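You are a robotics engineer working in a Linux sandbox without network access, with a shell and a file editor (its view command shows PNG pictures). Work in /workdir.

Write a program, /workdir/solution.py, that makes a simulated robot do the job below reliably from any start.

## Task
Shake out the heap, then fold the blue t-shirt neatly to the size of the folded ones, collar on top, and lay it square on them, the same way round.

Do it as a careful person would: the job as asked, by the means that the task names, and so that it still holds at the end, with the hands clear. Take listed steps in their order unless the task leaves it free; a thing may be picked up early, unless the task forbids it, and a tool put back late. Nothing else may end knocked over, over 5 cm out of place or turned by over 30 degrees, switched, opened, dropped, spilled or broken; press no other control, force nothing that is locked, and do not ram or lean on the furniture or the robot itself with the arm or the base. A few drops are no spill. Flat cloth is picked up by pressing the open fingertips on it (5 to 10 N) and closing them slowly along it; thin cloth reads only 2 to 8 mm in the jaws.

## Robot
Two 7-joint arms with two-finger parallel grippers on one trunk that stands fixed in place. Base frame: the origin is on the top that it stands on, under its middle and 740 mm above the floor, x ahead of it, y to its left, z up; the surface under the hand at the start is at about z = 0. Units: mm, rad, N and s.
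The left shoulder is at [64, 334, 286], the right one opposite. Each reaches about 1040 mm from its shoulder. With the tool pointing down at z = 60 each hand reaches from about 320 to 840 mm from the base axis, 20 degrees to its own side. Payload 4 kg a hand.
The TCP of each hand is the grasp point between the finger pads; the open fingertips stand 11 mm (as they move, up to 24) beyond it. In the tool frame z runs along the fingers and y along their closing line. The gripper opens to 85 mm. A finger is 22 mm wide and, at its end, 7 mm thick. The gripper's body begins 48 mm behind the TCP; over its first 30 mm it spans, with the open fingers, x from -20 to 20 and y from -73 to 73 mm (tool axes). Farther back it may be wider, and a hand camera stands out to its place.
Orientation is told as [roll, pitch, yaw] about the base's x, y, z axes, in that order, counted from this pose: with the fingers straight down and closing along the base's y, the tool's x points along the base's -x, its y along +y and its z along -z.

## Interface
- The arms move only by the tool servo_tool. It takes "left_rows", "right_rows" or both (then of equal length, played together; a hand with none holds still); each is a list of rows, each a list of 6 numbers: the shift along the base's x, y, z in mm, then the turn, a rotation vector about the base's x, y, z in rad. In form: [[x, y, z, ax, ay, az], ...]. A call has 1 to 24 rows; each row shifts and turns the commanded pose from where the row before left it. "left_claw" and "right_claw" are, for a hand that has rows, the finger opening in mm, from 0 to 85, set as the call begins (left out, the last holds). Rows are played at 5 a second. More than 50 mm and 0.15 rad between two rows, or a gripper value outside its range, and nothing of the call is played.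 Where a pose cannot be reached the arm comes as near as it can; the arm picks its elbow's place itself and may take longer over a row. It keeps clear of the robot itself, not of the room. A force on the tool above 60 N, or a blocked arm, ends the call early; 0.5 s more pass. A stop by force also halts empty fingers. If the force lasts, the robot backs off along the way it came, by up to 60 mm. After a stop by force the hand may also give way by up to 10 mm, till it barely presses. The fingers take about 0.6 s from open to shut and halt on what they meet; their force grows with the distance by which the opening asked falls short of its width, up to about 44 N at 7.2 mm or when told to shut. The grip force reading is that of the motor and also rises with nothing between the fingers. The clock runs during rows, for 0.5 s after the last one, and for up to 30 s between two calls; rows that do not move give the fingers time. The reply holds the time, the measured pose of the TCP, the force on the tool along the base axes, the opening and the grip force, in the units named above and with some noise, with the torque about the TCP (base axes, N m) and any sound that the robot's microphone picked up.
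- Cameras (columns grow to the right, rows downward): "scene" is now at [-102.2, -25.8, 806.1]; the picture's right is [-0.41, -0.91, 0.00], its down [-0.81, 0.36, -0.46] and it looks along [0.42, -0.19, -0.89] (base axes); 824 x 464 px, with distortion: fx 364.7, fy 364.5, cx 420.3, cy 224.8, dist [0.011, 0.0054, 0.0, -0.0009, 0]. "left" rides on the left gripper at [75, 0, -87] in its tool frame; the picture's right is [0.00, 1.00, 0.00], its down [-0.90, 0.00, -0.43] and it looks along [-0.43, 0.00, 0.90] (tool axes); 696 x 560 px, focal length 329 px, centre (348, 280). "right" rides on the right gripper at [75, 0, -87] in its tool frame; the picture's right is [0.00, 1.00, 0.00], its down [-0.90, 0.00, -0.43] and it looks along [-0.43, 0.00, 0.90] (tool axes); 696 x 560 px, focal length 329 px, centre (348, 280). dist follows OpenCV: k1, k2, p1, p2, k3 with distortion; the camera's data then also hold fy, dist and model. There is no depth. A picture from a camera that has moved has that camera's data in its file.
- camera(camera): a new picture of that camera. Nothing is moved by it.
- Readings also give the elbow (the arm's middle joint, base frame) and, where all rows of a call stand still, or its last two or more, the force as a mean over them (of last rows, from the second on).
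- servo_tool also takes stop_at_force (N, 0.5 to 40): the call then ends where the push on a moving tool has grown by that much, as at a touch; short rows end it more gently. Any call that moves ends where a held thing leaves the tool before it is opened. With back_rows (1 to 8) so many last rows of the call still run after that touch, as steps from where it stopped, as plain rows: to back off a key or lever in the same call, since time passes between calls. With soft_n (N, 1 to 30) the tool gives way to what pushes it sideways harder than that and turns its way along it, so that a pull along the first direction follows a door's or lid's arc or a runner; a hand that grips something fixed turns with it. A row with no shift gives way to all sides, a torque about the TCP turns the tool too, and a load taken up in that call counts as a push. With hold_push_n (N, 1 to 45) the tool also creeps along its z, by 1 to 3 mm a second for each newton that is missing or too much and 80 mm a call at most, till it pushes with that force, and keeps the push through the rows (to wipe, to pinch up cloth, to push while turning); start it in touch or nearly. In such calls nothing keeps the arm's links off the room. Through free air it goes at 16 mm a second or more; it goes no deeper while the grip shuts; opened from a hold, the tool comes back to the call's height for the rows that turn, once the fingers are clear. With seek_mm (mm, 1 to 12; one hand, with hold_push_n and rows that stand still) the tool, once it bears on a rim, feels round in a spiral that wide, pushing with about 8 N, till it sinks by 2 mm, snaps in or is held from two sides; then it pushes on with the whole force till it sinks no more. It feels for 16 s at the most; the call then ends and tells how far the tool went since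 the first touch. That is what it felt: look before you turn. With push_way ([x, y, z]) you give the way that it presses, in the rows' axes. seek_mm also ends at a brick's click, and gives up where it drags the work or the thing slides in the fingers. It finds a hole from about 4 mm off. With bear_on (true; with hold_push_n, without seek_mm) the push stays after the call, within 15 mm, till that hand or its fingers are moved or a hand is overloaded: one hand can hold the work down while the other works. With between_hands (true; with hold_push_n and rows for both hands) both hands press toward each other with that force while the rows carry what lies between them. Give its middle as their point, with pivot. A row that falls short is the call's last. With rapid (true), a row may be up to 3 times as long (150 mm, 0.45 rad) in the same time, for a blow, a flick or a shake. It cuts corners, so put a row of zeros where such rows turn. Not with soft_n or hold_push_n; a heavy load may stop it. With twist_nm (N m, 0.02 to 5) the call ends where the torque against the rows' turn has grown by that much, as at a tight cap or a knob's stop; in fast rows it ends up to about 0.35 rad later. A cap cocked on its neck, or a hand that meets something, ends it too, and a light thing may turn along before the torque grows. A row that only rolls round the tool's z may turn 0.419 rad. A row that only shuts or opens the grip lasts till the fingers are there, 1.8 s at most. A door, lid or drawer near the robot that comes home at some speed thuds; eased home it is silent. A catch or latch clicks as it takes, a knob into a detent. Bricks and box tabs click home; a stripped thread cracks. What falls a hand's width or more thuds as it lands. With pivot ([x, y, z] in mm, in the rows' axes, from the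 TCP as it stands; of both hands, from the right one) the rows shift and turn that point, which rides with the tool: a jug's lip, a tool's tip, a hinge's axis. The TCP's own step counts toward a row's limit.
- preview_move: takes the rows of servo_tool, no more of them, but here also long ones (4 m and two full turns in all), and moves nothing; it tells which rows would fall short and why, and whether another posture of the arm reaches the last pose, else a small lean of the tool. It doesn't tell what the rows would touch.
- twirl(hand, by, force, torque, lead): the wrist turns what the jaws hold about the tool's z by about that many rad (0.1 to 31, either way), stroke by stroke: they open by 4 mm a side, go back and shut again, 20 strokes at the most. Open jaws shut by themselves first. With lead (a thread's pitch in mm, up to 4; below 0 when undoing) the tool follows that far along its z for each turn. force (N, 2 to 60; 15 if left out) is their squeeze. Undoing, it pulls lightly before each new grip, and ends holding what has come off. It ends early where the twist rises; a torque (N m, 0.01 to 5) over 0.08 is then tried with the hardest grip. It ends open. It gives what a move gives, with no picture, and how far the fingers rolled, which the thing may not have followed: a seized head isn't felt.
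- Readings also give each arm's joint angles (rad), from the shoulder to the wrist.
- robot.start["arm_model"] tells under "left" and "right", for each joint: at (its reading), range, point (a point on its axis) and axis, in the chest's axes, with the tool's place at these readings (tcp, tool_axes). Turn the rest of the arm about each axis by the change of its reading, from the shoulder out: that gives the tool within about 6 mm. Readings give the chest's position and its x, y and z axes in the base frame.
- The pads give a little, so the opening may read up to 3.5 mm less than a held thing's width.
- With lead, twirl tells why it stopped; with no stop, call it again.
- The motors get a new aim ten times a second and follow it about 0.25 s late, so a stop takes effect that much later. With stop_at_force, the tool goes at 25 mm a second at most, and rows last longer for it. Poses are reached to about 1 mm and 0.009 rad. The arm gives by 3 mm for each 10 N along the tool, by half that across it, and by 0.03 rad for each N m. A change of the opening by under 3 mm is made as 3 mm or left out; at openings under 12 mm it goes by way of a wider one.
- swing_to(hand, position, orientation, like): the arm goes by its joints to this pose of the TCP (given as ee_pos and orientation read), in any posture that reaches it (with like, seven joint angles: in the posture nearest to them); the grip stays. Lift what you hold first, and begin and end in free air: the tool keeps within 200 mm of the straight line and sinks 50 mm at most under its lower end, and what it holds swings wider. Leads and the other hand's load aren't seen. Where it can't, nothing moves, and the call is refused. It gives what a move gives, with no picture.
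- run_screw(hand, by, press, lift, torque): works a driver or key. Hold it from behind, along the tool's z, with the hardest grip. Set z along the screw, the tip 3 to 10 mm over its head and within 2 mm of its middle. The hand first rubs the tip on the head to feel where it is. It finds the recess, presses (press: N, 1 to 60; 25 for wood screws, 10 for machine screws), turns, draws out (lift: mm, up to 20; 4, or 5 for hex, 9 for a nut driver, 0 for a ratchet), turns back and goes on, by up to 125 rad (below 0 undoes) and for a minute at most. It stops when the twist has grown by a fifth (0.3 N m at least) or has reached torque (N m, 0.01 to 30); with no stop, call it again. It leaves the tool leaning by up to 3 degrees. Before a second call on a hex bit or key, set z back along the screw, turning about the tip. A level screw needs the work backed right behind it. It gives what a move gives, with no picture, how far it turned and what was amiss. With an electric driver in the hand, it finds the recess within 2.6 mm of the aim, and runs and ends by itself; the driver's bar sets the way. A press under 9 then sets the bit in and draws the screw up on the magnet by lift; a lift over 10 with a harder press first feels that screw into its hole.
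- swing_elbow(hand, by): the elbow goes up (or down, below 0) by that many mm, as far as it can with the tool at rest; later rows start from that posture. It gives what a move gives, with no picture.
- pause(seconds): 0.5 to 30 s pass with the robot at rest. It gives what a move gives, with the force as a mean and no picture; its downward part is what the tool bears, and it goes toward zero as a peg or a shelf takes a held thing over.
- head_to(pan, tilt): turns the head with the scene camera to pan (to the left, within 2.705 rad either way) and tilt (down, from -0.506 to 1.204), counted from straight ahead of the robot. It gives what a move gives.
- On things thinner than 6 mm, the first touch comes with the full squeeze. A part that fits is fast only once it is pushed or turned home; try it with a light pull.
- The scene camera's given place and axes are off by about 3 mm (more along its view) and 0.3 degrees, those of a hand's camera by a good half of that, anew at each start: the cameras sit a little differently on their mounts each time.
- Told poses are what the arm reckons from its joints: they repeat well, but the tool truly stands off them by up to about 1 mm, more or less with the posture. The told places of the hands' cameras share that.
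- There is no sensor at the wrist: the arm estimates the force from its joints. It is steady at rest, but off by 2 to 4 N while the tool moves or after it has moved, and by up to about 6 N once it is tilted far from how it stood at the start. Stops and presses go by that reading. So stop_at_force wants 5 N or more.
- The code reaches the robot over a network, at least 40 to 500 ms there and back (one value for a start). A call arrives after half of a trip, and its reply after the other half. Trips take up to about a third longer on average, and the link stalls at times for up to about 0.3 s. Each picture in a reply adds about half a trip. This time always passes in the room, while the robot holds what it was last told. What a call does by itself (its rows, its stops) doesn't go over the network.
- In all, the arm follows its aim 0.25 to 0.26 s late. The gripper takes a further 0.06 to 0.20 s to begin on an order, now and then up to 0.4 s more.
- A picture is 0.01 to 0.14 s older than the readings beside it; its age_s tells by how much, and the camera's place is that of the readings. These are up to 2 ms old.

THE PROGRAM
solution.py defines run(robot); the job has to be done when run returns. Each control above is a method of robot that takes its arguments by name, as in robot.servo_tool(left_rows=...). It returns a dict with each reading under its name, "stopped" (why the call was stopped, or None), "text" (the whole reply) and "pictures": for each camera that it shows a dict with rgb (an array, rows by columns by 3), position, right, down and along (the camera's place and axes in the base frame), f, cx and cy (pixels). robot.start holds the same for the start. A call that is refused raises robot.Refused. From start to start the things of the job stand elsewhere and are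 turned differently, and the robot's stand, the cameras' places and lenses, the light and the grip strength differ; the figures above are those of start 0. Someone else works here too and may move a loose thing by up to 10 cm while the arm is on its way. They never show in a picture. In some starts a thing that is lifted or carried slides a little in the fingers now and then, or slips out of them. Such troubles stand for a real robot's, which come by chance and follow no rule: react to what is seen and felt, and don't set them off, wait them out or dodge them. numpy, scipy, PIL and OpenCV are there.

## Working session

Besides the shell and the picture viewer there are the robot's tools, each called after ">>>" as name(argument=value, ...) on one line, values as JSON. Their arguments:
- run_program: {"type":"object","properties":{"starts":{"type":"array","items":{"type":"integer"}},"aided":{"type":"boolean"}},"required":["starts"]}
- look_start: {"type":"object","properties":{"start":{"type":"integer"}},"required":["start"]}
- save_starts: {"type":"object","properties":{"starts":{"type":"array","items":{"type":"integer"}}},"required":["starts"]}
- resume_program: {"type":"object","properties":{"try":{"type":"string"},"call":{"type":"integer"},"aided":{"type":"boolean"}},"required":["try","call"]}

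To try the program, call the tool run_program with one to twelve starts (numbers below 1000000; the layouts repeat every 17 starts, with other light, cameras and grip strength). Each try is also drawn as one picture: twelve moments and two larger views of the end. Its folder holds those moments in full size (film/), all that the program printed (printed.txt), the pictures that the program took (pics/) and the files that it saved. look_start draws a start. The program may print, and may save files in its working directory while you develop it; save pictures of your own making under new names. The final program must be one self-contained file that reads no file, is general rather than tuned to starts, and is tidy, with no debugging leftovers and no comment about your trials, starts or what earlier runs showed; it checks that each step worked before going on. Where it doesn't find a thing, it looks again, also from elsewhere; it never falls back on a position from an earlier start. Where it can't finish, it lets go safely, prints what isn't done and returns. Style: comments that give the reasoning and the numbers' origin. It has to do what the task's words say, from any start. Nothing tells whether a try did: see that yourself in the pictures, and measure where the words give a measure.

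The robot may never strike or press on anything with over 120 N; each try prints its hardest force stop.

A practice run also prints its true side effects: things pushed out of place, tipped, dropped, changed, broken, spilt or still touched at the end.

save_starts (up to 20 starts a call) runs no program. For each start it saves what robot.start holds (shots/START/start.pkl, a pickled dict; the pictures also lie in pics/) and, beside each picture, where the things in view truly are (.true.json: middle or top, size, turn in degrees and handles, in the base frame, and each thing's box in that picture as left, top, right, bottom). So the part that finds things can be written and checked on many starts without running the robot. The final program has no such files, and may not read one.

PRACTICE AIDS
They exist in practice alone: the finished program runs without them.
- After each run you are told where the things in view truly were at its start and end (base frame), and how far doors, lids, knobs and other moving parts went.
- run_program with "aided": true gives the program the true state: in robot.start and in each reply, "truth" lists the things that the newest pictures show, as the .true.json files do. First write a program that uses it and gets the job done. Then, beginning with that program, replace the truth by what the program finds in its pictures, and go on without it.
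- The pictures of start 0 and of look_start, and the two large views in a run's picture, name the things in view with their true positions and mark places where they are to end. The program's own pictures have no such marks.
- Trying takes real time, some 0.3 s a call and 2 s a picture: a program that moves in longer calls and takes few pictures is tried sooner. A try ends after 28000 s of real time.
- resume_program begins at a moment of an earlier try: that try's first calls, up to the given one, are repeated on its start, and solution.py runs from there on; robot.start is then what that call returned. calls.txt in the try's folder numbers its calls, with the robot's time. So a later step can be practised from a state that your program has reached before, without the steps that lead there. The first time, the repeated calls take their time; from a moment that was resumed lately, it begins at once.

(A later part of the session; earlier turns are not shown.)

View /tmp/a1.png

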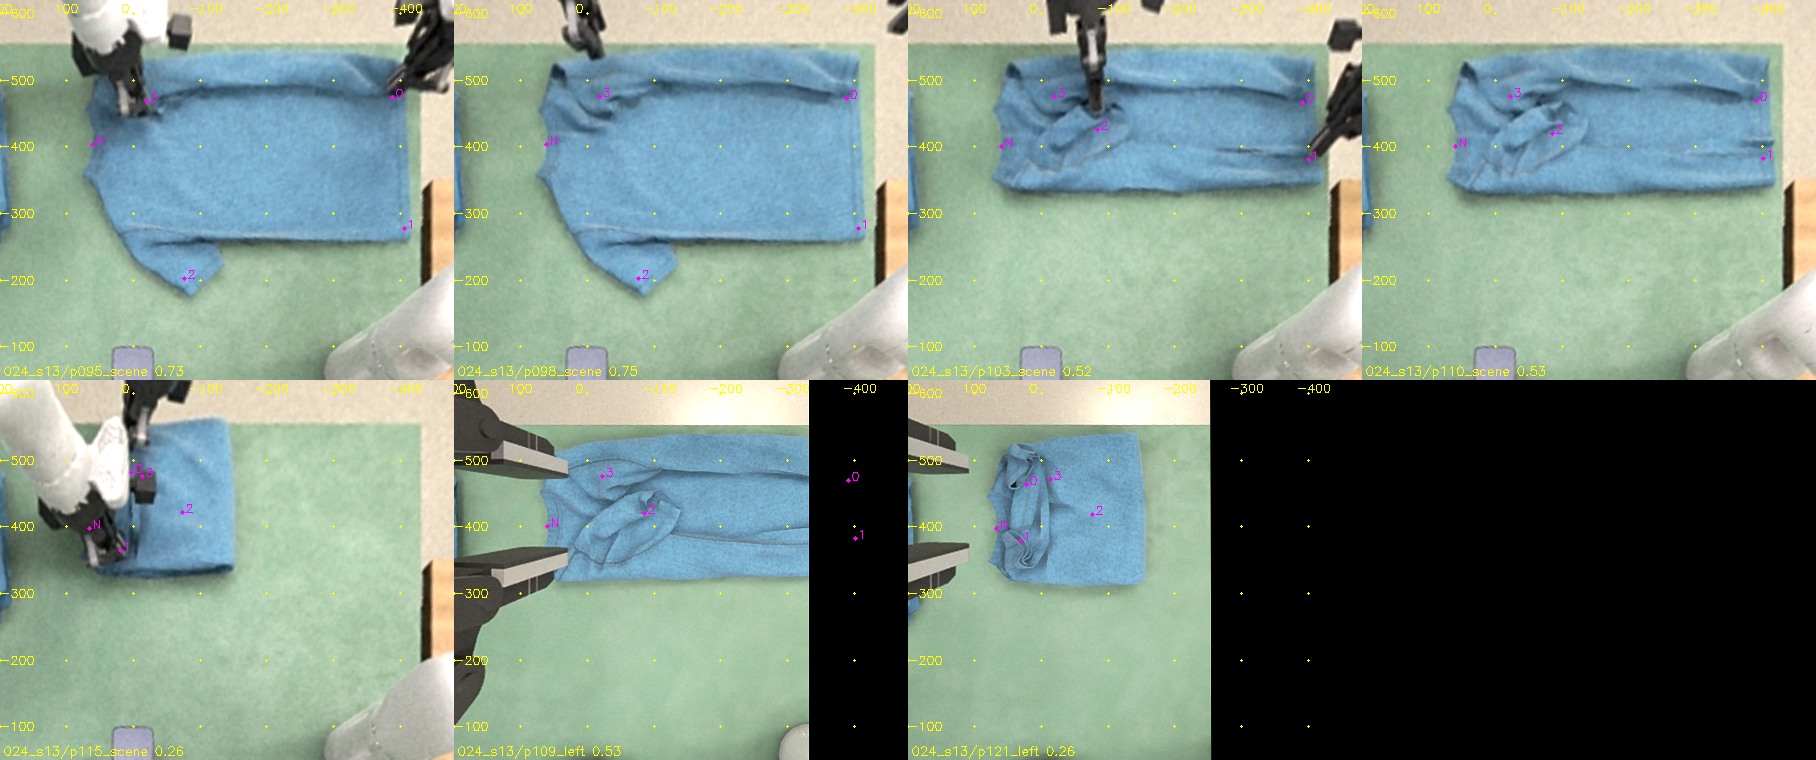

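View /tmp/a4.png

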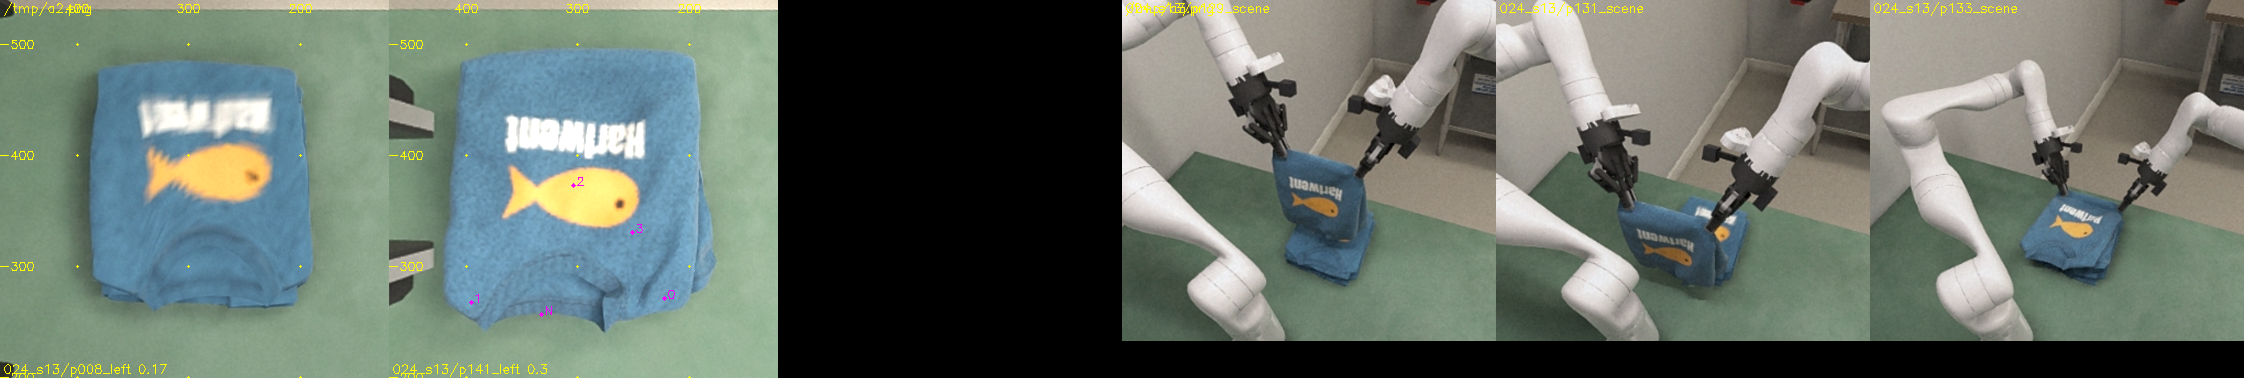

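View /tmp/b.png

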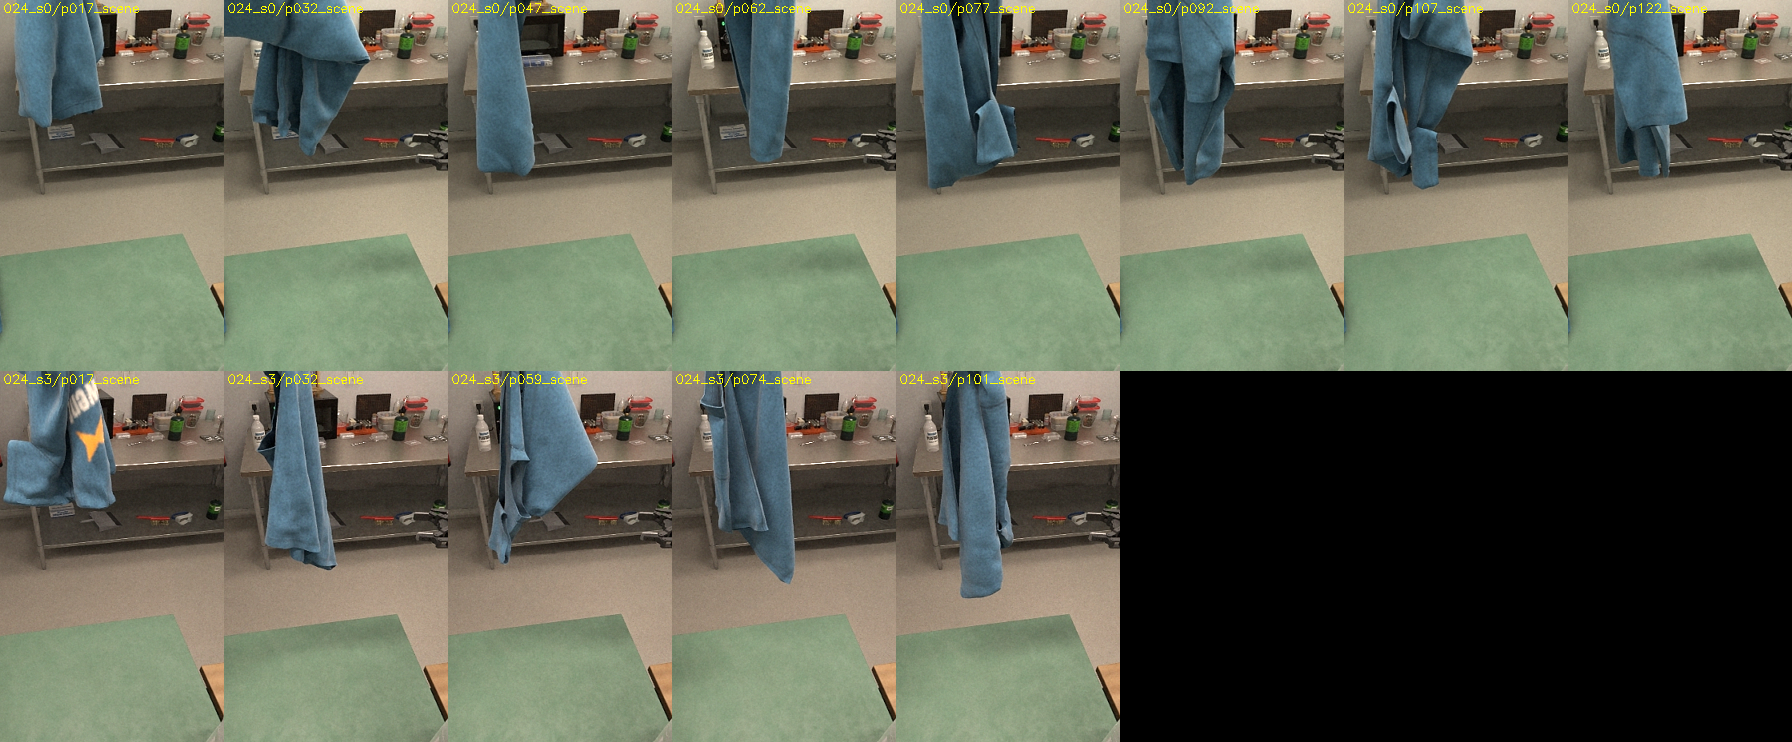

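```bash
cd /workdir && ls && ls dev src runs && wc -l src/*.py && cat src/a_core.py
```

```text
dev
pics
runs
shots
solution.py
src
start0
dev:
b.sh
base.py
build.py
crop.py
e1.py
e2.py
e3.py
e4.py
e5.py
e6.py
e7.py
e8.py
e9.py
fake.py
geo.py
kin.py
load.py
pick.py
show.py
src_v1
src_v2
src_v3
stages.txt
tail.py
top.py
var.py
x1.py
x2.py
x3.py
x4.py
x5.py
x6.py
xlib.py

runs:
002_start9
003_start0
004_start0
004_start1
004_start12
004_start5
005_start0
006_start0
007_start0
008_start0
009_start0
010_start0
011_start0
012_start0
012_start1
012_start10
012_start12
012_start3
012_start5
013_start0
014_start0
015_start0
016_start0
017_start0
018_start0
019_start0
019_start1
019_start12
019_start3
019_start5
019_start6
020_start6
021_start12
022_start0
022_start1
022_start10
022_start12
022_start13
022_start16
022_start2
022_start3
022_start5
022_start6
022_start7
022_start9
023_start0
023_start1
023_start12
023_start13
023_start2
023_start3
023_start5
023_start9
024_start0
024_start13
024_start3
024_start5

src:
a_core.py
b_shape.py
c_job.py
  327 src/a_core.py
   92 src/b_shape.py
  386 src/c_job.py
  805 total
import cv2
import numpy as np
from scipy import ndimage, optimize
from scipy.spatial.transform import Rotation

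HANDS = ('left', 'right')
OTHER = {'left': 'right', 'right': 'left'}
SIDE = {'left': 1.0, 'right': -1.0}
UP = np.array([0.0, 0.0, 1.0])
LEVEL_TOOL = np.diag([-1.0, 1.0, -1.0])
ELBOW_UP = [-0.5, 0.5, -0.5, 1.5, -0.3, 1.3, 1.6]
EMPTY = 0.6
TIP = 24.0
HAND_CAMERA = np.array([75.0, 0.0, -87.0 - TIP])


class Trouble(Exception):
    """A step did not work; the shirt has to be put down and looked at again."""


def unit(v):
    v = np.asarray(v, float)
    return v / np.linalg.norm(v)


def at(xy, z):
    return np.array([xy[0], xy[1], z], float)


def frame(fingers, camera):
    z = unit(fingers)
    x = unit(np.asarray(camera, float) - z * np.dot(camera, z))
    return np.stack([x, np.cross(z, x), z], 1)


def heading(angle):
    return np.array([np.cos(angle), np.sin(angle)])


def bearing(way):
    return np.degrees(np.arctan2(way[1], way[0]))


def downward(azimuth, tilt=0.0):
    """Fingers down, camera on the side of azimuth, wrist leaning away from that side (degrees)."""
    side = at(heading(np.radians(azimuth)), 0)
    return frame(np.sin(np.radians(tilt)) * side - np.cos(np.radians(tilt)) * UP, side)


def inward(hand, tilt, ahead=0.0):
    """Camera toward the other arm; the wrist leans outward by tilt and away from the robot by ahead (degrees)."""
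    lean = np.tan(np.radians([ahead, SIDE[hand] * tilt]))
    return frame(-at(lean, 1), [0, -SIDE[hand], 0])


def between(a, b):
    return np.r_[b[0] - a[0], Rotation.from_matrix(b[1] @ a[1].T).as_rotvec()]


def tcp(pose):
    return pose[0] - TIP * pose[1][:, 2], pose[1]


def subdivide(paths, step, turn=0.13):
    """Cuts the hands' paths into equally many rows. A pose without an orientation keeps the one before."""
    lines = {hand: path[:1] for hand, path in paths.items()}
    for poses in list(zip(*paths.values()))[1:]:
        legs = {}
        for hand, (p, r) in zip(paths, poses):
            legs[hand] = between(lines[hand][-1], (np.asarray(p, float), lines[hand][-1][1] if r is None else r))
        count = max(max(np.linalg.norm(d[:3]) / step, np.linalg.norm(d[3:]) / turn) for d in legs.values())
        count = max(1, int(np.ceil(count)))
        for hand, leg in legs.items():
            p, r = lines[hand][-1]
            lines[hand] += [(p + k * leg[:3], Rotation.from_rotvec(k * leg[3:]).as_matrix() @ r)
                            for k in np.arange(1, count + 1) / count]
    return lines


def lean_table():
    angle, around = np.meshgrid(np.radians(np.arange(0, 80, 1.5)), np.radians(np.arange(0, 360, 15)), indexing='ij')
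    return Rotation.from_rotvec((angle[..., None] * np.dstack([np.cos(around), np.sin(around), 0 * around])).reshape(-1, 3))


LEANS = lean_table().as_matrix()


class Arms:
    def __init__(self, robot):
        self.robot = robot
        self.last = robot.start
        self.aim = {h: self.pose(h) for h in HANDS}
        self.holding = set()
        model = robot.start['arm_model']
        self.shoulder = {h: np.add(model[h]['point'][1], robot.start['chest position']) for h in HANDS}
        chain = model['left']['point'][1::2] + [model['left']['tcp']]
        self.links = np.linalg.norm(np.diff(chain, axis=0), axis=1) + [0, 0, TIP]

    def pose(self, hand):
        turn = Rotation.from_euler('xyz', self.last[hand + '_orientation']).as_matrix() @ LEVEL_TOOL
        return self.last[hand + '_ee_pos'] + TIP * turn[:, 2], turn

    def place(self, hand):
        return self.pose(hand)[0]

    def has_cloth(self, hand):
        return self.last[hand + '_opening'] > EMPTY

    def check_hold(self):
        for hand in self.holding:
            if not self.has_cloth(hand):
                raise Trouble(f'the cloth left the {hand} hand')

    def reachable(self, hand, place, turns):
        """The first of these orientations in which the arm gets to the place with its elbow up."""
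        upper, fore, tool = self.links
        fingers = turns[:, :, 2]
        line = place - tool * fingers - self.shoulder[hand]
        reach = np.linalg.norm(line, axis=1, keepdims=True)
        along = line / reach
        up = UP - along * along[:, 2:]
        up /= np.linalg.norm(up, axis=1, keepdims=True)
        part = (reach ** 2 + upper ** 2 - fore ** 2) / (2 * reach)
        forearm = (line - part * along - np.sqrt(np.maximum(upper ** 2 - part ** 2, 0)) * up) / fore
        fits = (reach[:, 0] > 295) & (reach[:, 0] < 705) & ((forearm * fingers).sum(1) > np.cos(1.88))
        if not fits.any():
            raise Trouble(f'{place.round()} is out of the {hand} arm\'s reach')
        return turns[np.argmax(fits)]

    def commanded(self, hand):
        (p, r), (q, s) = self.pose(hand), self.aim[hand]
        near = np.linalg.norm(p - q) < 5 and Rotation.from_matrix(r @ s.T).magnitude() < 0.03
        return (q, s) if near else (p, r)

    def move(self, paths, claw=None, step=45.0, slack=15.0, **options):
        poses = subdivide({h: [self.commanded(h)] + path for h, path in paths.items()}, step)
        poses = {h: line[:1] + [(p, self.reachable(h, p, r @ LEANS)) for p, r in line[1:]] for h, line in poses.items()}
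        poses = subdivide(poses, step + 1, 0.148)
        if claw is not None:
            options.update({hand + '_claw': claw for hand in paths})
        for first in range(0, len(next(iter(poses.values()))) - 1, 24):
            parts = {h: line[first:first + 25] for h, line in poses.items()}
            rows = {h + '_rows': [between(tcp(a), tcp(b)).tolist() for a, b in zip(part, part[1:])]
                    for h, part in parts.items()}
            self.last = self.robot.servo_tool(**rows, **options)
            self.aim.update({h: part[-1] for h, part in parts.items()})
            if self.last['stopped']:
                raise Trouble(f'a move was stopped: {self.last["stopped"]}')
            self.check_hold()
            for hand in paths:
                if np.linalg.norm(self.place(hand) - self.aim[hand][0]) > slack:
                    raise Trouble(f'the {hand} hand fell short of {self.aim[hand][0].round()}')

    def go(self, hand, place, turn=None, **options):
        self.move({hand: [(place, turn)]}, **options)

    def still(self, hands, count, claw=None, **options):
        options.update({hand + '_rows': [[0.0] * 6] * count for hand in hands})
        if claw is not None:
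            options.update({hand + '_claw': claw for hand in hands})
        self.last = self.robot.servo_tool(**options)

    def close(self, hand):
        self.still([hand], 1, claw=0)
        if self.has_cloth(hand):
            self.holding.add(hand)
        return hand in self.holding

    def open(self, hands, claw):
        self.holding -= set(hands)
        self.still(hands, 1, claw=claw)

    def upright(self, hand, spot, azimuth, lean):
        """How to stand over a spot with both fingertips level and the camera about at azimuth (degrees)."""
        options = sorted(((yaw, tilt) for yaw in range(-90, 91, 15) for tilt in range(-45, 46, 3)),
                         key=lambda o: abs(o[0]) + abs(o[1] - lean))
        turns = np.array([downward(azimuth + yaw, tilt) for yaw, tilt in options])
        return self.reachable(hand, at(spot, 3), turns)

    def pinch(self, spots, middle, lean=9, stack=0):
        """Takes flat cloth at hand: (place, azimuth of the camera). After a miss it tries nearer to middle."""
        spots = dict(spots)
        for claw, push in ((32, 6), (40, 8), (48, 10)):
            turns = {h: self.upright(h, p, azimuth, lean) for h, (p, azimuth) in spots.items()}
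            low = {h: stack + 3 + 11 * abs(turn[2, 0]) for h, turn in turns.items()}
            self.move({h: [(at(p, low[h] + z), turns[h]) for z in (80, 32, 14, 0)] for h, (p, _) in spots.items()}, claw=claw)
            self.still(spots, 3, hold_push_n=push, push_way=[0, 0, -1])
            self.still(spots, 3, claw=0, hold_push_n=push, push_way=[0, 0, -1])
            self.holding |= {h for h in spots if self.last[h + '_opening'] > 1.5}
            spots = {h: (p + 7 * unit(middle - p), azimuth) for h, (p, azimuth) in spots.items() if h not in self.holding}
            if not spots:
                return
            self.open(spots, claw)
            self.move({h: [(self.place(h) + 60 * UP, None)] for h in spots})
        raise Trouble('the cloth could not be pinched')

    def wait(self, seconds):
        self.last = self.robot.pause(seconds=seconds)
        self.check_hold()

    def swing(self, hand, place, turn):
        turn = self.reachable(hand, place, turn @ LEANS)
        angles = Rotation.from_matrix(turn @ LEVEL_TOOL).as_euler('xyz')
        self.last = self.robot.swing_to(hand=hand, position=tcp((place, turn))[0].tolist(),
                                        orientation=angles.tolist(), like=ELBOW_UP)
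        self.aim[hand] = (np.asarray(place, float), turn)


def disc(radius):
    return cv2.getStructuringElement(cv2.MORPH_ELLIPSE, (2 * radius + 1, 2 * radius + 1))


def opened(mask, radius):
    return cv2.morphologyEx(mask.astype(np.uint8), cv2.MORPH_OPEN, disc(radius)) > 0


def closed(mask, radius):
    return cv2.morphologyEx(mask.astype(np.uint8), cv2.MORPH_CLOSE, disc(radius)) > 0


def blobs(mask, least):
    labels, count = ndimage.label(mask)
    sizes = np.bincount(labels.ravel())[1:]
    return [labels == k + 1 for k in np.argsort(-sizes) if sizes[k] >= least]


SHIRT_STEP = np.array([0.18, 0.355])
CELL = 2.0
CORNER = np.array([-60.0, -640.0])
PLAN = CORNER + CELL * np.moveaxis(np.mgrid[0:400, 0:720], 0, -1)
X, Y = PLAN[..., 0], PLAN[..., 1]


def lookup(plan, points, outside=0.0):
    cells = np.moveaxis((np.asarray(points) - CORNER) / CELL, -1, 0)
    return ndimage.map_coordinates(plan.astype(np.float32), cells, order=1, cval=outside)


def grown(mask, mm):
    return ndimage.distance_transform_edt(~mask) * CELL <= mm


class View:
    def __init__(self, picture, table_hue=None):
        self.picture = picture
        self.origin = np.array(picture['position'], float)
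        self.axes = np.array([picture['right'], picture['down'], picture['along']], float)
        light = np.log(cv2.GaussianBlur(picture['rgb'].astype(np.float32), (0, 0), 1.0) + 4)
        self.light = light.mean(2)
        self.hue = np.stack([light[..., 1] - light[..., 0], light[..., 2] - light[..., 1]], -1)
        if table_hue is not None:
            self.shade(table_hue)

    def shade(self, table_hue):
        green, blue = np.moveaxis(self.hue - table_hue.astype(np.float32), -1, 0)
        self.blue = np.minimum(green + blue - SHIRT_STEP.sum() / 2, np.minimum(green + 0.04, blue - 0.1) * 2)
        self.table = (np.abs(green) < 0.11) & (np.abs(blue) < 0.12)

    def pixels(self, points):
        p = self.picture
        x, y, depth = np.moveaxis((points - self.origin) @ self.axes.T, -1, 0)
        x, y = x / np.maximum(depth, 1.0), y / np.maximum(depth, 1.0)
        if p.get('dist') is not None:
            k1, k2, p1, p2, k3 = p['dist']
            r = np.minimum(x * x + y * y, 4.0)
            x, y = x * k + 2 * p1 * x * y + p2 * (r + 2 * x * x), y * k + p1 * (r + 2 * y * y) + 2 * p2 * x * y
        u = np.where(depth > 1, p['cx'] + p['f'] * x, -1e4)
        return u, p['cy'] + p.get('fy', p['f']) * y, depth

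    def sample(self, image, points, outside):
        u, v, _ = self.pixels(points)
        return ndimage.map_coordinates(image.astype(np.float32), [v, u], order=1, cval=outside)

    def plan(self, image, z=0.0, outside=0.0):
        return self.sample(image, np.dstack([PLAN, np.full(X.shape, z)]), outside)

    def cloth(self):
        return ndimage.binary_fill_holes(closed(opened(self.blue > 0, 1), 2))

    def hanging(self):
        """The cloth that comes into the picture from above."""
        cloth = self.cloth()
        top = np.zeros_like(cloth)
        top[:3] = cloth[:3]
        return ndimage.binary_propagation(top, mask=cloth)

    def off(self, mask, points):
        gap = self.sample(ndimage.distance_transform_edt(~mask), points, 1e3)
        return gap * self.pixels(points)[2] / self.picture['f']

    def printed(self):
        """The print: whatever is ringed by the shirt's blue and is lighter than it."""
        cloth = self.cloth()
        if not cloth.any():
            return cloth
        return cloth & (self.blue < -0.05) & (self.light > np.median(self.light[cloth]) + 0.15)


class Eyes:
    def __init__(self, robot):
        self.robot = robot
        self.table_hue = {}
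        self.head = None

    def look(self, camera):
        return View(self.robot.camera(camera=camera)['pictures'][camera], self.table_hue.get(camera))

    def scene(self, pan, tilt):
        if self.head != (pan, tilt):
            self.robot.head_to(pan=pan, tilt=tilt)
            self.head = (pan, tilt)
        return self.look('scene')

    def calibrate(self, camera, view, table):
        u, v, _ = view.pixels(np.c_[PLAN[table], np.zeros(table.sum())])
        rows, columns = view.light.shape
        free = rows if camera == 'scene' else 0.55 * rows
        seen = (u >= 0) & (u < columns) & (v >= 0) & (v < free)
        hues = view.hue[v[seen].astype(int), u[seen].astype(int)]
        hue = np.median(hues, 0)
        for _ in range(3):
            hue = np.median(hues[np.abs(hues - hue).max(1) < 0.12], 0)
        self.table_hue[camera] = hue
        view.shade(hue)
```

```bash
cd /workdir && cat src/b_shape.py
```

```text
# Half of the flat shirt's outline: across from the middle, and down from the collar's corners.
OUTLINE = np.array([[0, 15], [30, 12], [57, 0], [155, 49], [215, 88], [272, 134], [209, 225], [168, 205],
                    [163, 478], [0, 478]], float)
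LENGTH = OUTLINE[-1, 1]
SLEEVE_GRIP = np.array([208.0, 98.0])


def box_of(mask):
    (x, y), (a, b), angle = cv2.minAreaRect(PLAN[mask].astype(np.float32))
    return np.array([x, y]), np.array([a, b]), np.radians(angle)


def area(mask):
    return mask.sum() * CELL ** 2


def depth_in(mask):
    """Signed distance from the mask's edge in mm, above zero inside."""
    inside, outside = ndimage.distance_transform_edt(mask), ndimage.distance_transform_edt(~mask)
    return CELL * np.where(mask, inside - 0.5, 0.5 - outside)


def corner(mask, region, way, inset):
    """A point of the mask in the region, inset from its edge, as far as it gets in the direction way."""
    points = PLAN[(depth_in(mask) >= inset) & region]
    if not len(points):
        raise Trouble('no cloth where a corner should be')
    reach = points @ unit(way)
    return points[reach > reach.max() - 2].mean(0)


class Axes:
    """A shirt's own frame on the table: u across it, v from the collar to the hem."""

    def __init__(self, origin, angle):
        self.origin, self.angle = np.asarray(origin, float), angle
        self.u, self.v = heading(angle), heading(angle - np.pi / 2)

    def out(self, points):
        return self.origin + np.asarray(points, float) @ np.array([self.u, self.v])

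    def into(self, points):
        return (np.asarray(points, float) - self.origin) @ np.array([self.u, self.v]).T


def along_line(corners, step=6.0):
    parts = [np.linspace(a, b, max(2, int(np.linalg.norm(b - a) / step)), endpoint=False)
             for a, b in zip(corners[:-1], corners[1:])]
    return np.concatenate(parts)


SLEEVE_EDGE = along_line(np.concatenate([[[90, 16]], OUTLINE[3:6], [[235, 188]]]), 4.0)
COLLAR_EDGE = along_line(np.concatenate([[[-140, 42]], OUTLINE[2:0:-1] * [-1, 1], OUTLINE[:3], [[95, 19]]]))
NEAR_CORNER = OUTLINE[8] * [-1, 1]
NEAR_EDGE = along_line(np.array([[-167, 250], NEAR_CORNER, [60, LENGTH]]))


def fit_edge(mask, points, angles, anchor, region):
    """Lays points of the outline along the mask's edge. Gives their frame and how far each one misses it."""
    depth = depth_in(mask)
    inner = points + 12 * (np.array([0, 150]) - points) / np.linalg.norm([0, 150] - points, axis=1, keepdims=True)
    places = PLAN[::2, ::2][((np.abs(depth) < 5) & region)[::2, ::2]]
    if not len(places):
        raise Trouble('the shirt has no edge where it was laid')
    found = []
    for angle in np.radians(angles):
        turned = Axes([0, 0], angle)
        origins = places - turned.out(anchor)
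        miss = np.minimum(np.abs(lookup(depth, origins[:, None] + turned.out(points), -99)), 15).mean(1)
        miss += 15 * (lookup(depth, origins[:, None] + turned.out(inner), -99) < 0).mean(1)
        found.append((miss.min(), *origins[miss.argmin()], 100 * angle))
    rough = np.array(min(found)[1:])

    def placed(shift):
        return Axes((rough + shift)[:2], (rough + shift)[2] / 100)

    def misses(shift):
        return lookup(depth, placed(shift).out(points), -99)
    shift = optimize.least_squares(misses, np.ones(3), loss='cauchy', f_scale=3, diff_step=0.1).x
    return placed(shift), misses(shift)


def free_sleeve(shirt):
    """The sleeve that hangs nearest to the robot: how well it fits, its side of u and the shirt's frame."""
    fits = []
    for side in (1, -1):
        axes, misses = fit_edge(shirt, SLEEVE_EDGE * [side, 1], 90 + side * np.arange(15, 72, 4),
                                OUTLINE[5] * [side, 1], X < X[shirt].min() + 50)
        fits.append((np.minimum(np.abs(misses), 15).mean(), side, axes))
    return min(fits)
```

```bash
cd /workdir && head -c 29000 src/c_job.py
```

```text
AT_TABLE = (-0.2, 1.05)
AT_HANGING = (-0.15, 0.7)
PARK = {'left': np.array([470.0, 330.0, 330.0]), 'right': np.array([470.0, -480.0, 330.0])}


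class Job:
    def __init__(self, robot):
        self.robot = robot
        self.arms = Arms(robot)
        self.eyes = Eyes(robot)

    def park(self, hands=HANDS):
        for hand in hands:
            self.arms.swing(hand, PARK[hand], inward(hand, 20))

    def survey(self):
        self.park()
        view = self.eyes.scene(*AT_TABLE)
        self.eyes.calibrate('scene', view, (X > 50) & (X < 480) & (Y > -350))
        top = blobs(opened(view.plan(view.table) > 0.5, 3), 5000)[0]
        for hand in HANDS:
            self.eyes.calibrate(hand, self.eyes.look(hand), opened(top, 8))
        self.far = np.percentile(np.where(top, X, -1e3).max(0)[top.any(0)], 70)
        self.right = np.percentile(np.where(top, Y, 1e3).min(1)[top.any(1)], 30)
        things = blobs(self.cloth_plan(view, 25), 2500)
        fill = [t.sum() * CELL ** 2 / box_of(t)[1].prod() for t in things]
        self.pile = things[int(np.argmax(fill))]
        print('table', self.far, self.right, 'fill', np.round(fill, 2), [box_of(t) for t in things])
        self.measure_pile(view)

    def look_down(self, spot):
        turn = inward('left', 10)
        self.arms.go('left', at(spot, 440) - turn @ HAND_CAMERA, turn)
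        return self.eyes.look('left')

    def measure_pile(self, scene):
        above, near = self.look_down(box_of(self.pile)[0]), grown(self.pile, 25)
        inner = PLAN[depth_in(self.pile) > 30]

        def likeness(z):
            return np.corrcoef([v.sample(v.hue[..., 1], np.c_[inner, np.full(len(inner), z)], 0) for v in (scene, above)])[0, 1]
        self.height = max(np.arange(10.0, 120), key=likeness)
        top = blobs(self.cloth_plan(above, self.height - 4) & near, 2500)[0]
        middle, sizes, angle = box_of(top)
        printed = PLAN[(above.plan(above.printed(), self.height) > 0.5) & top].mean(0) - middle
        k = max(range(4), key=lambda k: printed @ heading(angle + k * np.pi / 2))
        self.length, self.width = sizes[k % 2] + 8, sizes[1 - k % 2] + 4
        down = heading(angle + k * np.pi / 2)
        self.goal = Axes(middle - down * (self.length / 2 + 3), np.radians(bearing(down) + 90))
        print('pile', middle, bearing(down), self.width, self.length, self.height, likeness(self.height), printed)

    def cloth_plan(self, view, z):
        blue = opened(view.plan(view.blue, z, -1) > 0, 2)
        return ndimage.binary_fill_holes(closed(blue, 2)) & (Y > self.right - 80) & (X < self.far + 180)

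    def shirt_plan(self, view, z=4.0):
        found = blobs(opened(self.cloth_plan(view, z) & ~grown(self.pile, 22), 3), 1000)
        if not found:
            raise Trouble('the shirt is not seen')
        return found[0]

    def pick_heap(self):
        arms = self.arms
        depth = ndimage.distance_transform_edt(self.shirt_plan(self.eyes.scene(*AT_TABLE), 50))
        spot = PLAN[depth > 0.8 * depth.max()].mean(0)
        hand = 'right' if spot[1] < 0 else 'left'
        turn = arms.reachable(hand, at(spot, 15), inward(hand, 0, 20) @ LEANS)
        arms.go(hand, at(spot, 250) + [120, 0, 0], turn, claw=50)
        for z in (60, 35, 12):
            arms.go(hand, at(spot, z), turn, claw=50)
            if arms.close(hand):
                arms.go(hand, at(spot, 250) + [60, 0, 0])
                return hand
            arms.open([hand], 50)
        raise Trouble('the fingers closed on nothing')

    def hang_pose(self, hand, ahead=0.45):
        return np.array([min(400.0, self.far - 120), -40.0, 855.0]), frame([ahead, -0.87 * SIDE[hand], -0.2], UP)

    def shake(self, way):
        rows = [(k * np.r_[way, 0, 0, 0]).tolist() for k in (-1, 0, 1, 0, -1, 0, 1, 0)]
        self.arms.last = self.robot.servo_tool(rapid=True, **{h + '_rows': rows for h in self.arms.holding})
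        self.arms.check_hold()

    def lowest_tip(self, views, top):
        points = np.moveaxis(np.mgrid[-170:171:4, -170:171:4, -620:-150:3], 0, -1).reshape(-1, 3) + top
        for view, cloth, margin in views:
            points = points[view.off(cloth, points) < margin]
        if len(points) < 50:
            raise Trouble('the hanging shirt is not seen')
        low = np.sort(points[:, 2])[5]
        lowest = points[points[:, 2] <= low + 3.5]
        seed = lowest[np.argmin(np.linalg.norm(lowest - lowest.mean(0), axis=1))]
        tip = points[(points[:, 2] < low + 10) & (np.linalg.norm(points[:, :2] - seed[:2], axis=1) < 35)]
        print('tip', tip.mean(0).round(), low, 'spread', np.ptp(tip, axis=0), len(tip))
        return at(tip.mean(0), low + 2)

    def take_lowest(self, holder, depth):
        arms, eyes, free = self.arms, self.eyes, OTHER[holder]
        top, turn = arms.place(holder), frame([-0.3, -SIDE[free], 0.05], UP)
        way, views = turn[:, 2], []

        def look_from(place):
            arms.go(free, place - 62 * UP, turn, claw=85)
            view = eyes.look(free)
            views.insert(0, (view, view.hanging(), 1.5))
        view = eyes.scene(*AT_HANGING)
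        sheet = np.moveaxis(np.mgrid[0:1, -100:101:5, -620:-150:4], 0, -1).reshape(-1, 3) + top
        seen = sheet[view.off(view.hanging(), sheet) < 1]
        if len(seen) < 20:
            raise Trouble('the hanging shirt is not seen')
        for ahead in (135, -5):
            look_from(at(top, np.sort(seen[:, 2])[3] + 20) + [ahead, 190 * SIDE[free], 0])
        view = eyes.scene(*AT_HANGING)
        views.append((view, view.cloth(), 8))
        look_from(self.lowest_tip(views, top) - 105 * at(way, 0))
        grasp = self.lowest_tip(views, top) + depth * UP + (TIP + 3) * way
        arms.move({free: [(grasp - 90 * way, turn), (grasp, turn)]}, step=30)
        if not arms.close(free):
            arms.open([free], 85)
            arms.go(free, grasp - 150 * way)
            return None
        return top[2] - grasp[2]

    def wait_pose(self, hand):
        return at(self.hang_pose(hand)[0], 420) + [100, SIDE[hand] * 290, 0], frame([0.2, -SIDE[hand], 0], UP)

    def hand_over(self, old, length):
        arms, new = self.arms, OTHER[old]
        span = max(0.7 * length, 200) - 40
        level = at(self.hang_pose(new)[0], 620) + [0, SIDE[new] * 0.3 * span, 0]
        aside = level + [0, SIDE[old] * span, -40]
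        arms.move({new: [(level, frame([0.2, -SIDE[new], -0.2], UP))],
                   old: [(aside, frame([0.4, -SIDE[old], -0.5], UP))]})
        self.hang_from(new)

    def hang_from(self, holder):
        arms, free = self.arms, OTHER[holder]
        if free in arms.holding:
            arms.open([free], 85)
            place, turn = arms.pose(free)
            arms.go(free, place - 70 * turn[:, 2])
        arms.move({holder: [self.hang_pose(holder)], free: [self.wait_pose(free)]})

    def shake_out(self, holder):
        """Hand over hand to the lowest tip, until two opposite tips are held."""
        misses = 0
        for _ in range(8):
            self.shake([0, 0, 90])
            length = self.take_lowest(holder, 10 + 6 * min(misses, 2))
            print('length', length)
            if length is None:
                misses += 1
                self.arms.go(holder, *self.hang_pose(holder, (0.45, 1.4, 0.0)[misses % 3]))
            elif length > 440:
                return length
            else:
                self.hand_over(holder, length)
                holder, misses = OTHER[holder], 0
        raise Trouble('the shirt stays tangled')

    def lay_diagonal(self, span):
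        arms = self.arms
        left = np.clip(Y[self.pile].min() - 45, self.right + span - 35, self.right + span + 35)

        def both(x, z, tilt, ahead=0):
            return {'left': [([x, left, max(z, 60)], inward('left', tilt, ahead))],
                    'right': [([x, left - span, z], inward('right', tilt, ahead))]}
        arms.move(both(420, 485, 55))
        self.shake([0, 0, 70])
        end = self.far - 85
        start = max(end - 330, 200)
        legs = both(start, 365, 45, 15), both(start + 50, 250, 40), both(end, 20, 35)
        arms.move({h: sum((leg[h] for leg in legs), []) for h in HANDS})
        self.let_go(['left'], 50)
        self.park(['left'])

    def take_sleeve(self):
        """The left hand pinches the laid shirt's free sleeve. Says whether the right one holds the hem."""
        shirt = self.shirt_plan(self.eyes.scene(*AT_TABLE))
        miss, side, axes = free_sleeve(shirt)
        found = miss < 2.6 and 25 < side * (np.degrees(axes.angle) - 90) < 70
        print('diagonal', miss, side, axes.origin, np.degrees(axes.angle), area(shirt))
        if found:
            spot = axes.out(SLEEVE_GRIP * [side, 1])
            azimuth = min(70, bearing(axes.out([215 * side, 88]) - axes.out([155 * side, 49])))
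        else:
            spot, azimuth = corner(shirt, Y > self.right + 15, [-1, 0], 12), -90
        if azimuth > 0:
            self.arms.go('left', at(spot, 250) + [150, 100, 0], downward(10))
        self.arms.pinch({'left': (spot, azimuth)}, PLAN[shirt].mean(0), lean=9 if azimuth < 0 else -9)
        self.arms.go('left', at(spot, 130))
        if azimuth > 0:
            self.arms.go('left', at(spot, 300) + [150, 0, 0], downward(0))
        return found and side < 0 and area(shirt) > 75000

    def hold_side(self, grips):
        """Holds the shirt up by sleeve and hem, and shakes it."""
        rise, span = (grips['left'] - grips['right']) * [1, -1]
        self.arms.move({h: [(at(self.arms.place(h), 330) * [0, 1, 1] + [400, 0, (h == 'left') * rise], inward(h, 30)),
                            ([400, -335 + (h == 'left') * span, 500 + (h == 'left') * rise], inward(h, 40))] for h in HANDS})
        self.shake([0, 0, 60])
        self.eyes.scene(*AT_HANGING)

    def lay_side(self, grips):
        arms = self.arms
        collar = min(Y[self.pile].min() - 15, self.right + LENGTH + 35)
        nearest, ahead = {'left': 90, 'right': 195}, {'left': 0.04, 'right': 0.075}
        paths, foot = {}, np.clip(self.far - 435, 90, 125)
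        for h, (u, v) in grips.items():
            drop = u + OUTLINE[:, 0].max() + 12
            stations = [(foot + s, drop - s) for s in (-35, 20, 90, 200, drop - 16)]
            paths[h] = [([max(x, nearest[h]), collar - v, z], inward(h, 15 + z / 20, ahead[h] * z - 10)) for x, z in stations]
        arms.move(paths)
        return self.laid(Axes([foot + 280, collar - 15], 0))

    def laid(self, guess):
        """Finds the laid shirt's frame, how far its edges are off a flat shirt's, and whether the print shows."""
        view = self.eyes.scene(*AT_TABLE)
        shirt = self.shirt_plan(view)
        depth = depth_in(shirt)
        near = np.linalg.norm(PLAN - guess.out(NEAR_CORNER), axis=2) < 110 + max(0, -lookup(depth, guess.out([NEAR_CORNER]))[0])
        axes, _ = fit_edge(shirt, np.r_[COLLAR_EDGE, NEAR_EDGE], np.arange(-16, 17, 4), NEAR_CORNER, near)
        misses = [np.percentile(np.abs(lookup(depth, axes.out(edge), -99)), 85) for edge in (NEAR_EDGE, COLLAR_EDGE)]
        misses.append(max(0, axes.into(PLAN[shirt])[:, 0].min() + 250))
        printed = area((view.plan(view.printed()) > 0.5) & shirt)
        print('laid', axes.origin, round(np.degrees(axes.angle), 1), 'print', printed, 'near/collar/sleeve', np.round(misses),
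              'grips', [axes.into(self.arms.place(h)[:2]) for h in HANDS])
        return axes, misses, printed > 1500

    def pull_straight(self, axes):
        """Drags the laid shirt out as far as the table allows, and square to it."""
        arms = self.arms
        ends = axes.out([[0, 0], [0, LENGTH]])[:, 0]
        goal = Axes([max(self.far - 30 - self.width / 2, ends.max() + 5), axes.origin[1]], 0)
        arms.move({h: [(at(goal.out(axes.into(arms.place(h)[:2])), 16), None)] for h in HANDS})
        return self.laid(goal)

    def take_near_side(self, axes, at_tip):
        """Pinches the near sleeve, at its tip or on its top edge, and the near hem corner."""
        shirt = self.shirt_plan(self.eyes.scene(*AT_TABLE)) & (Y > self.right + 4)
        v = axes.into(PLAN)[..., 1]
        sleeve = (v < 230) if at_tip else (np.abs(v - SLEEVE_GRIP[1]) < 3)
        spots = {'left': corner(shirt, sleeve & (X > 135), -axes.u - 0.3 * axes.v, 14 if at_tip else 11),
                 'right': corner(shirt, v > 300, -axes.u + axes.v, 12)}
        self.arms.pinch({h: (spots[h], bearing(SIDE[h] * axes.v)) for h in HANDS}, axes.out([0, 300]), 9 if at_tip else 21)
        print('near', {h: axes.into(self.arms.place(h)[:2]) for h in HANDS})

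    def turn_over(self, axes):
        arms = self.arms
        arms.move({h: [(at(arms.place(h), 60), None), ([self.far - 45, arms.place(h)[1], 50], None)] for h in HANDS})
        self.let_go(HANDS, 50)
        self.take_near_side(axes, False)
        return {h: np.array([-axes.into(arms.place(h)[:2])[0], v]) for h, v in zip(HANDS, (SLEEVE_GRIP[1], LENGTH - 14))}

    def fold_side(self, axes, side):
        """Carries the held sleeve and hem corner over the crease on that side of u."""
        arms, paths = self.arms, {}
        for h in HANDS:
            start, v = axes.into(arms.place(h)[:2])
            flap = abs(start) - (self.width / 2 - TAPER[h])
            land = start - side * (2 * flap - 10)
            lean = -np.degrees(np.arcsin(arms.pose(h)[1][1, 2])) * SIDE[h]
            paths[h] = [(at(axes.out([start + k * (land - start), v]), 14 + lift * flap),
                         inward(h, lean, (0 if side > 0 else 28) * k))
                        for k, lift in ((0.2, 0.45), (0.5, 0.7), (0.8, 0.45), (1.0, 0.0))]
        arms.move(paths, step=30)
        self.outline(axes)
        self.let_go(HANDS)

    def outline(self, axes):
        shirt = self.shirt_plan(self.eyes.scene(*AT_TABLE), 8)
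        u, v = axes.into(PLAN[shirt]).T
        rows = np.arange(v.min() + 15, v.max() - 8, 30)
        sides = np.array([(r.min(), r.max()) for r in (u[np.abs(v - k) < 3] for k in rows)])
        print('outline v', v.min().round(), v.max().round(), '\n   near', sides[:, 0].round(), '\n   far ', sides[:, 1].round())
        return shirt, rows, sides

    def let_go(self, hands, claw=28):
        arms = self.arms
        arms.open(hands, claw)
        arms.move({h: [(arms.place(h) - 30 * arms.pose(h)[1][:, 2], None), (arms.place(h) + 130 * UP, None)]
                   for h in hands})

    def strip_axes(self, axes):
        shirt, rows, sides = self.outline(axes)
        slope, offset = np.polyfit(rows[2:], sides[2:].mean(1), 1)
        top = rows[0] - 15
        return shirt, Axes(axes.out([offset + slope * top, top]), axes.angle + np.arctan(slope))

    def end_corners(self, shirt, axes, sign, inset):
        """Spots in the two corners at the end of v that sign names; inset is along u, then along v."""
        u, v = axes.into(PLAN[shirt]).T
        end = (sign * v).max()
        band = u[np.abs(sign * v - end + 45) < 8]
        spots = {}
        for hand, across in (('left', band.min() + inset[0]), ('right', band.max() - inset[0])):
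            edge = min((sign * v)[np.abs(u - across - k) < 3].max() for k in (-10, 10))
            spots[hand] = np.array([across, sign * (edge - inset[1])])
        print('corners', spots)
        return spots

    def fold_half(self, axes, collar_over):
        arms = self.arms
        self.park()
        self.look_down(axes.out([0, 200]))
        shirt, axes = self.strip_axes(axes)
        sign = -1 if collar_over else 1
        spots = self.end_corners(shirt, axes, sign, (20, 12))
        arms.pinch({h: (axes.out(spots[h]), bearing(SIDE[h] * axes.v)) for h in HANDS}, axes.out([0, 240]), 15, 3)
        turns = {h: arms.pose(h)[1] for h in HANDS}
        fold = self.length + 9
        arc = [(0.08, 0.25), (0.25, 0.6), (0.5, 0.85), (0.8, 0.5), (1.0, 0.0)]
        arms.move({h: [(at(axes.out([u, v + k * (2 * (fold - v) + sign * 25)]), 22 + lift * abs(fold - v)), turns[h]) for k, lift in arc]
                   for h, (u, v) in spots.items()})
        self.outline(axes)
        self.let_go(HANDS)
        self.park()
        return axes

    def transfer(self, axes, sign):
        arms, goal = self.arms, self.goal
        self.look_down(axes.out([0, 240 - 120 * sign]))
        shirt = self.outline(axes)[0]
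        spots = self.end_corners(shirt, axes, sign, (28, 12))
        arms.pinch({h: (axes.out(spots[h]), bearing(SIDE[h] * axes.u)) for h in HANDS}, axes.out([0, 240 - 120 * sign]), 27, 5)
        across = (arms.place('right') - arms.place('left')) * [0.5, 0.5, 0]
        turns = {h: arms.pose(h)[1] for h in HANDS}
        hang = self.height + self.length - 15
        first, last = max(-15, (175 - goal.origin[0]) / goal.v[0]), self.length - 15
        turned = np.radians(bearing(-goal.u) - bearing(across))
        lifted = (arms.place('left') + across)[:2] - sign * 60 * axes.v
        stations = [(lifted, 110, 0, 0), (lifted, hang + 30, 0, 0)]
        stations += [(lifted + k * (goal.out([0, 370 - goal.origin[0]]) - lifted), hang + 40, k, 15 * k) for k in (0.25, 0.5, 0.75, 1)]
        stations += [(goal.out([0, first]), hang + 15, 1, 30), (goal.out([0, last]), self.height + 12, 1, 30)]
        paths = {h: [] for h in HANDS}
        for middle, z, k, lean in stations:
            spin = Rotation.from_rotvec(at(goal.u, 0) * np.radians(lean)) * Rotation.from_rotvec(UP * k * turned)
            for h in HANDS:
                paths[h].append((at(middle, z) - SIDE[h] * spin.apply(across) * [1, 1, 0], spin.as_matrix() @ turns[h]))
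        arms.move({h: path[:-2] for h, path in paths.items()})
        self.eyes.scene(0.35, 0.95)
        arms.move({h: path[-2:-1] for h, path in paths.items()}, step=25)
        self.eyes.scene(0.35, 0.95)
        arms.move({h: path[-1:] for h, path in paths.items()}, step=25)
        self.eyes.scene(0.35, 0.95)
        self.let_go(HANDS)
        self.park()
        self.eyes.scene(*AT_TABLE)
        self.look_down(goal.out([0, 120]))

    def open_out(self, holder):
        while self.arms.last['time_s'] < 330:
            self.hang_from(holder)
            self.lay_diagonal(self.shake_out(holder) - 22)
            holder = 'left'
            if not self.take_sleeve():
                continue
            grips = {'left': SLEEVE_GRIP, 'right': np.array([155.0, 453.0])}
            for turns in range(6):
                self.hold_side(grips)
                axes, misses, front = self.lay_side(grips)
                if misses[0] > 45:
                    self.hold_side(grips)
                    break
                if turns and not front and max(misses) < 20:
                    axes, misses, front = self.pull_straight(axes)
                    if max(misses) < 12:
                        return axes
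                if self.arms.last['time_s'] > 380:
                    break
                grips = self.turn_over(axes)
        raise Trouble('the shirt would not come round')


TAPER = {'left': 8, 'right': 14}


def run(robot):
    job = Job(robot)
    job.survey()
    axes = job.open_out(job.pick_heap())
    job.fold_side(axes, 1)
    job.take_near_side(axes, True)
    job.fold_side(axes, -1)
    job.transfer(job.fold_half(axes, False), 1)
```

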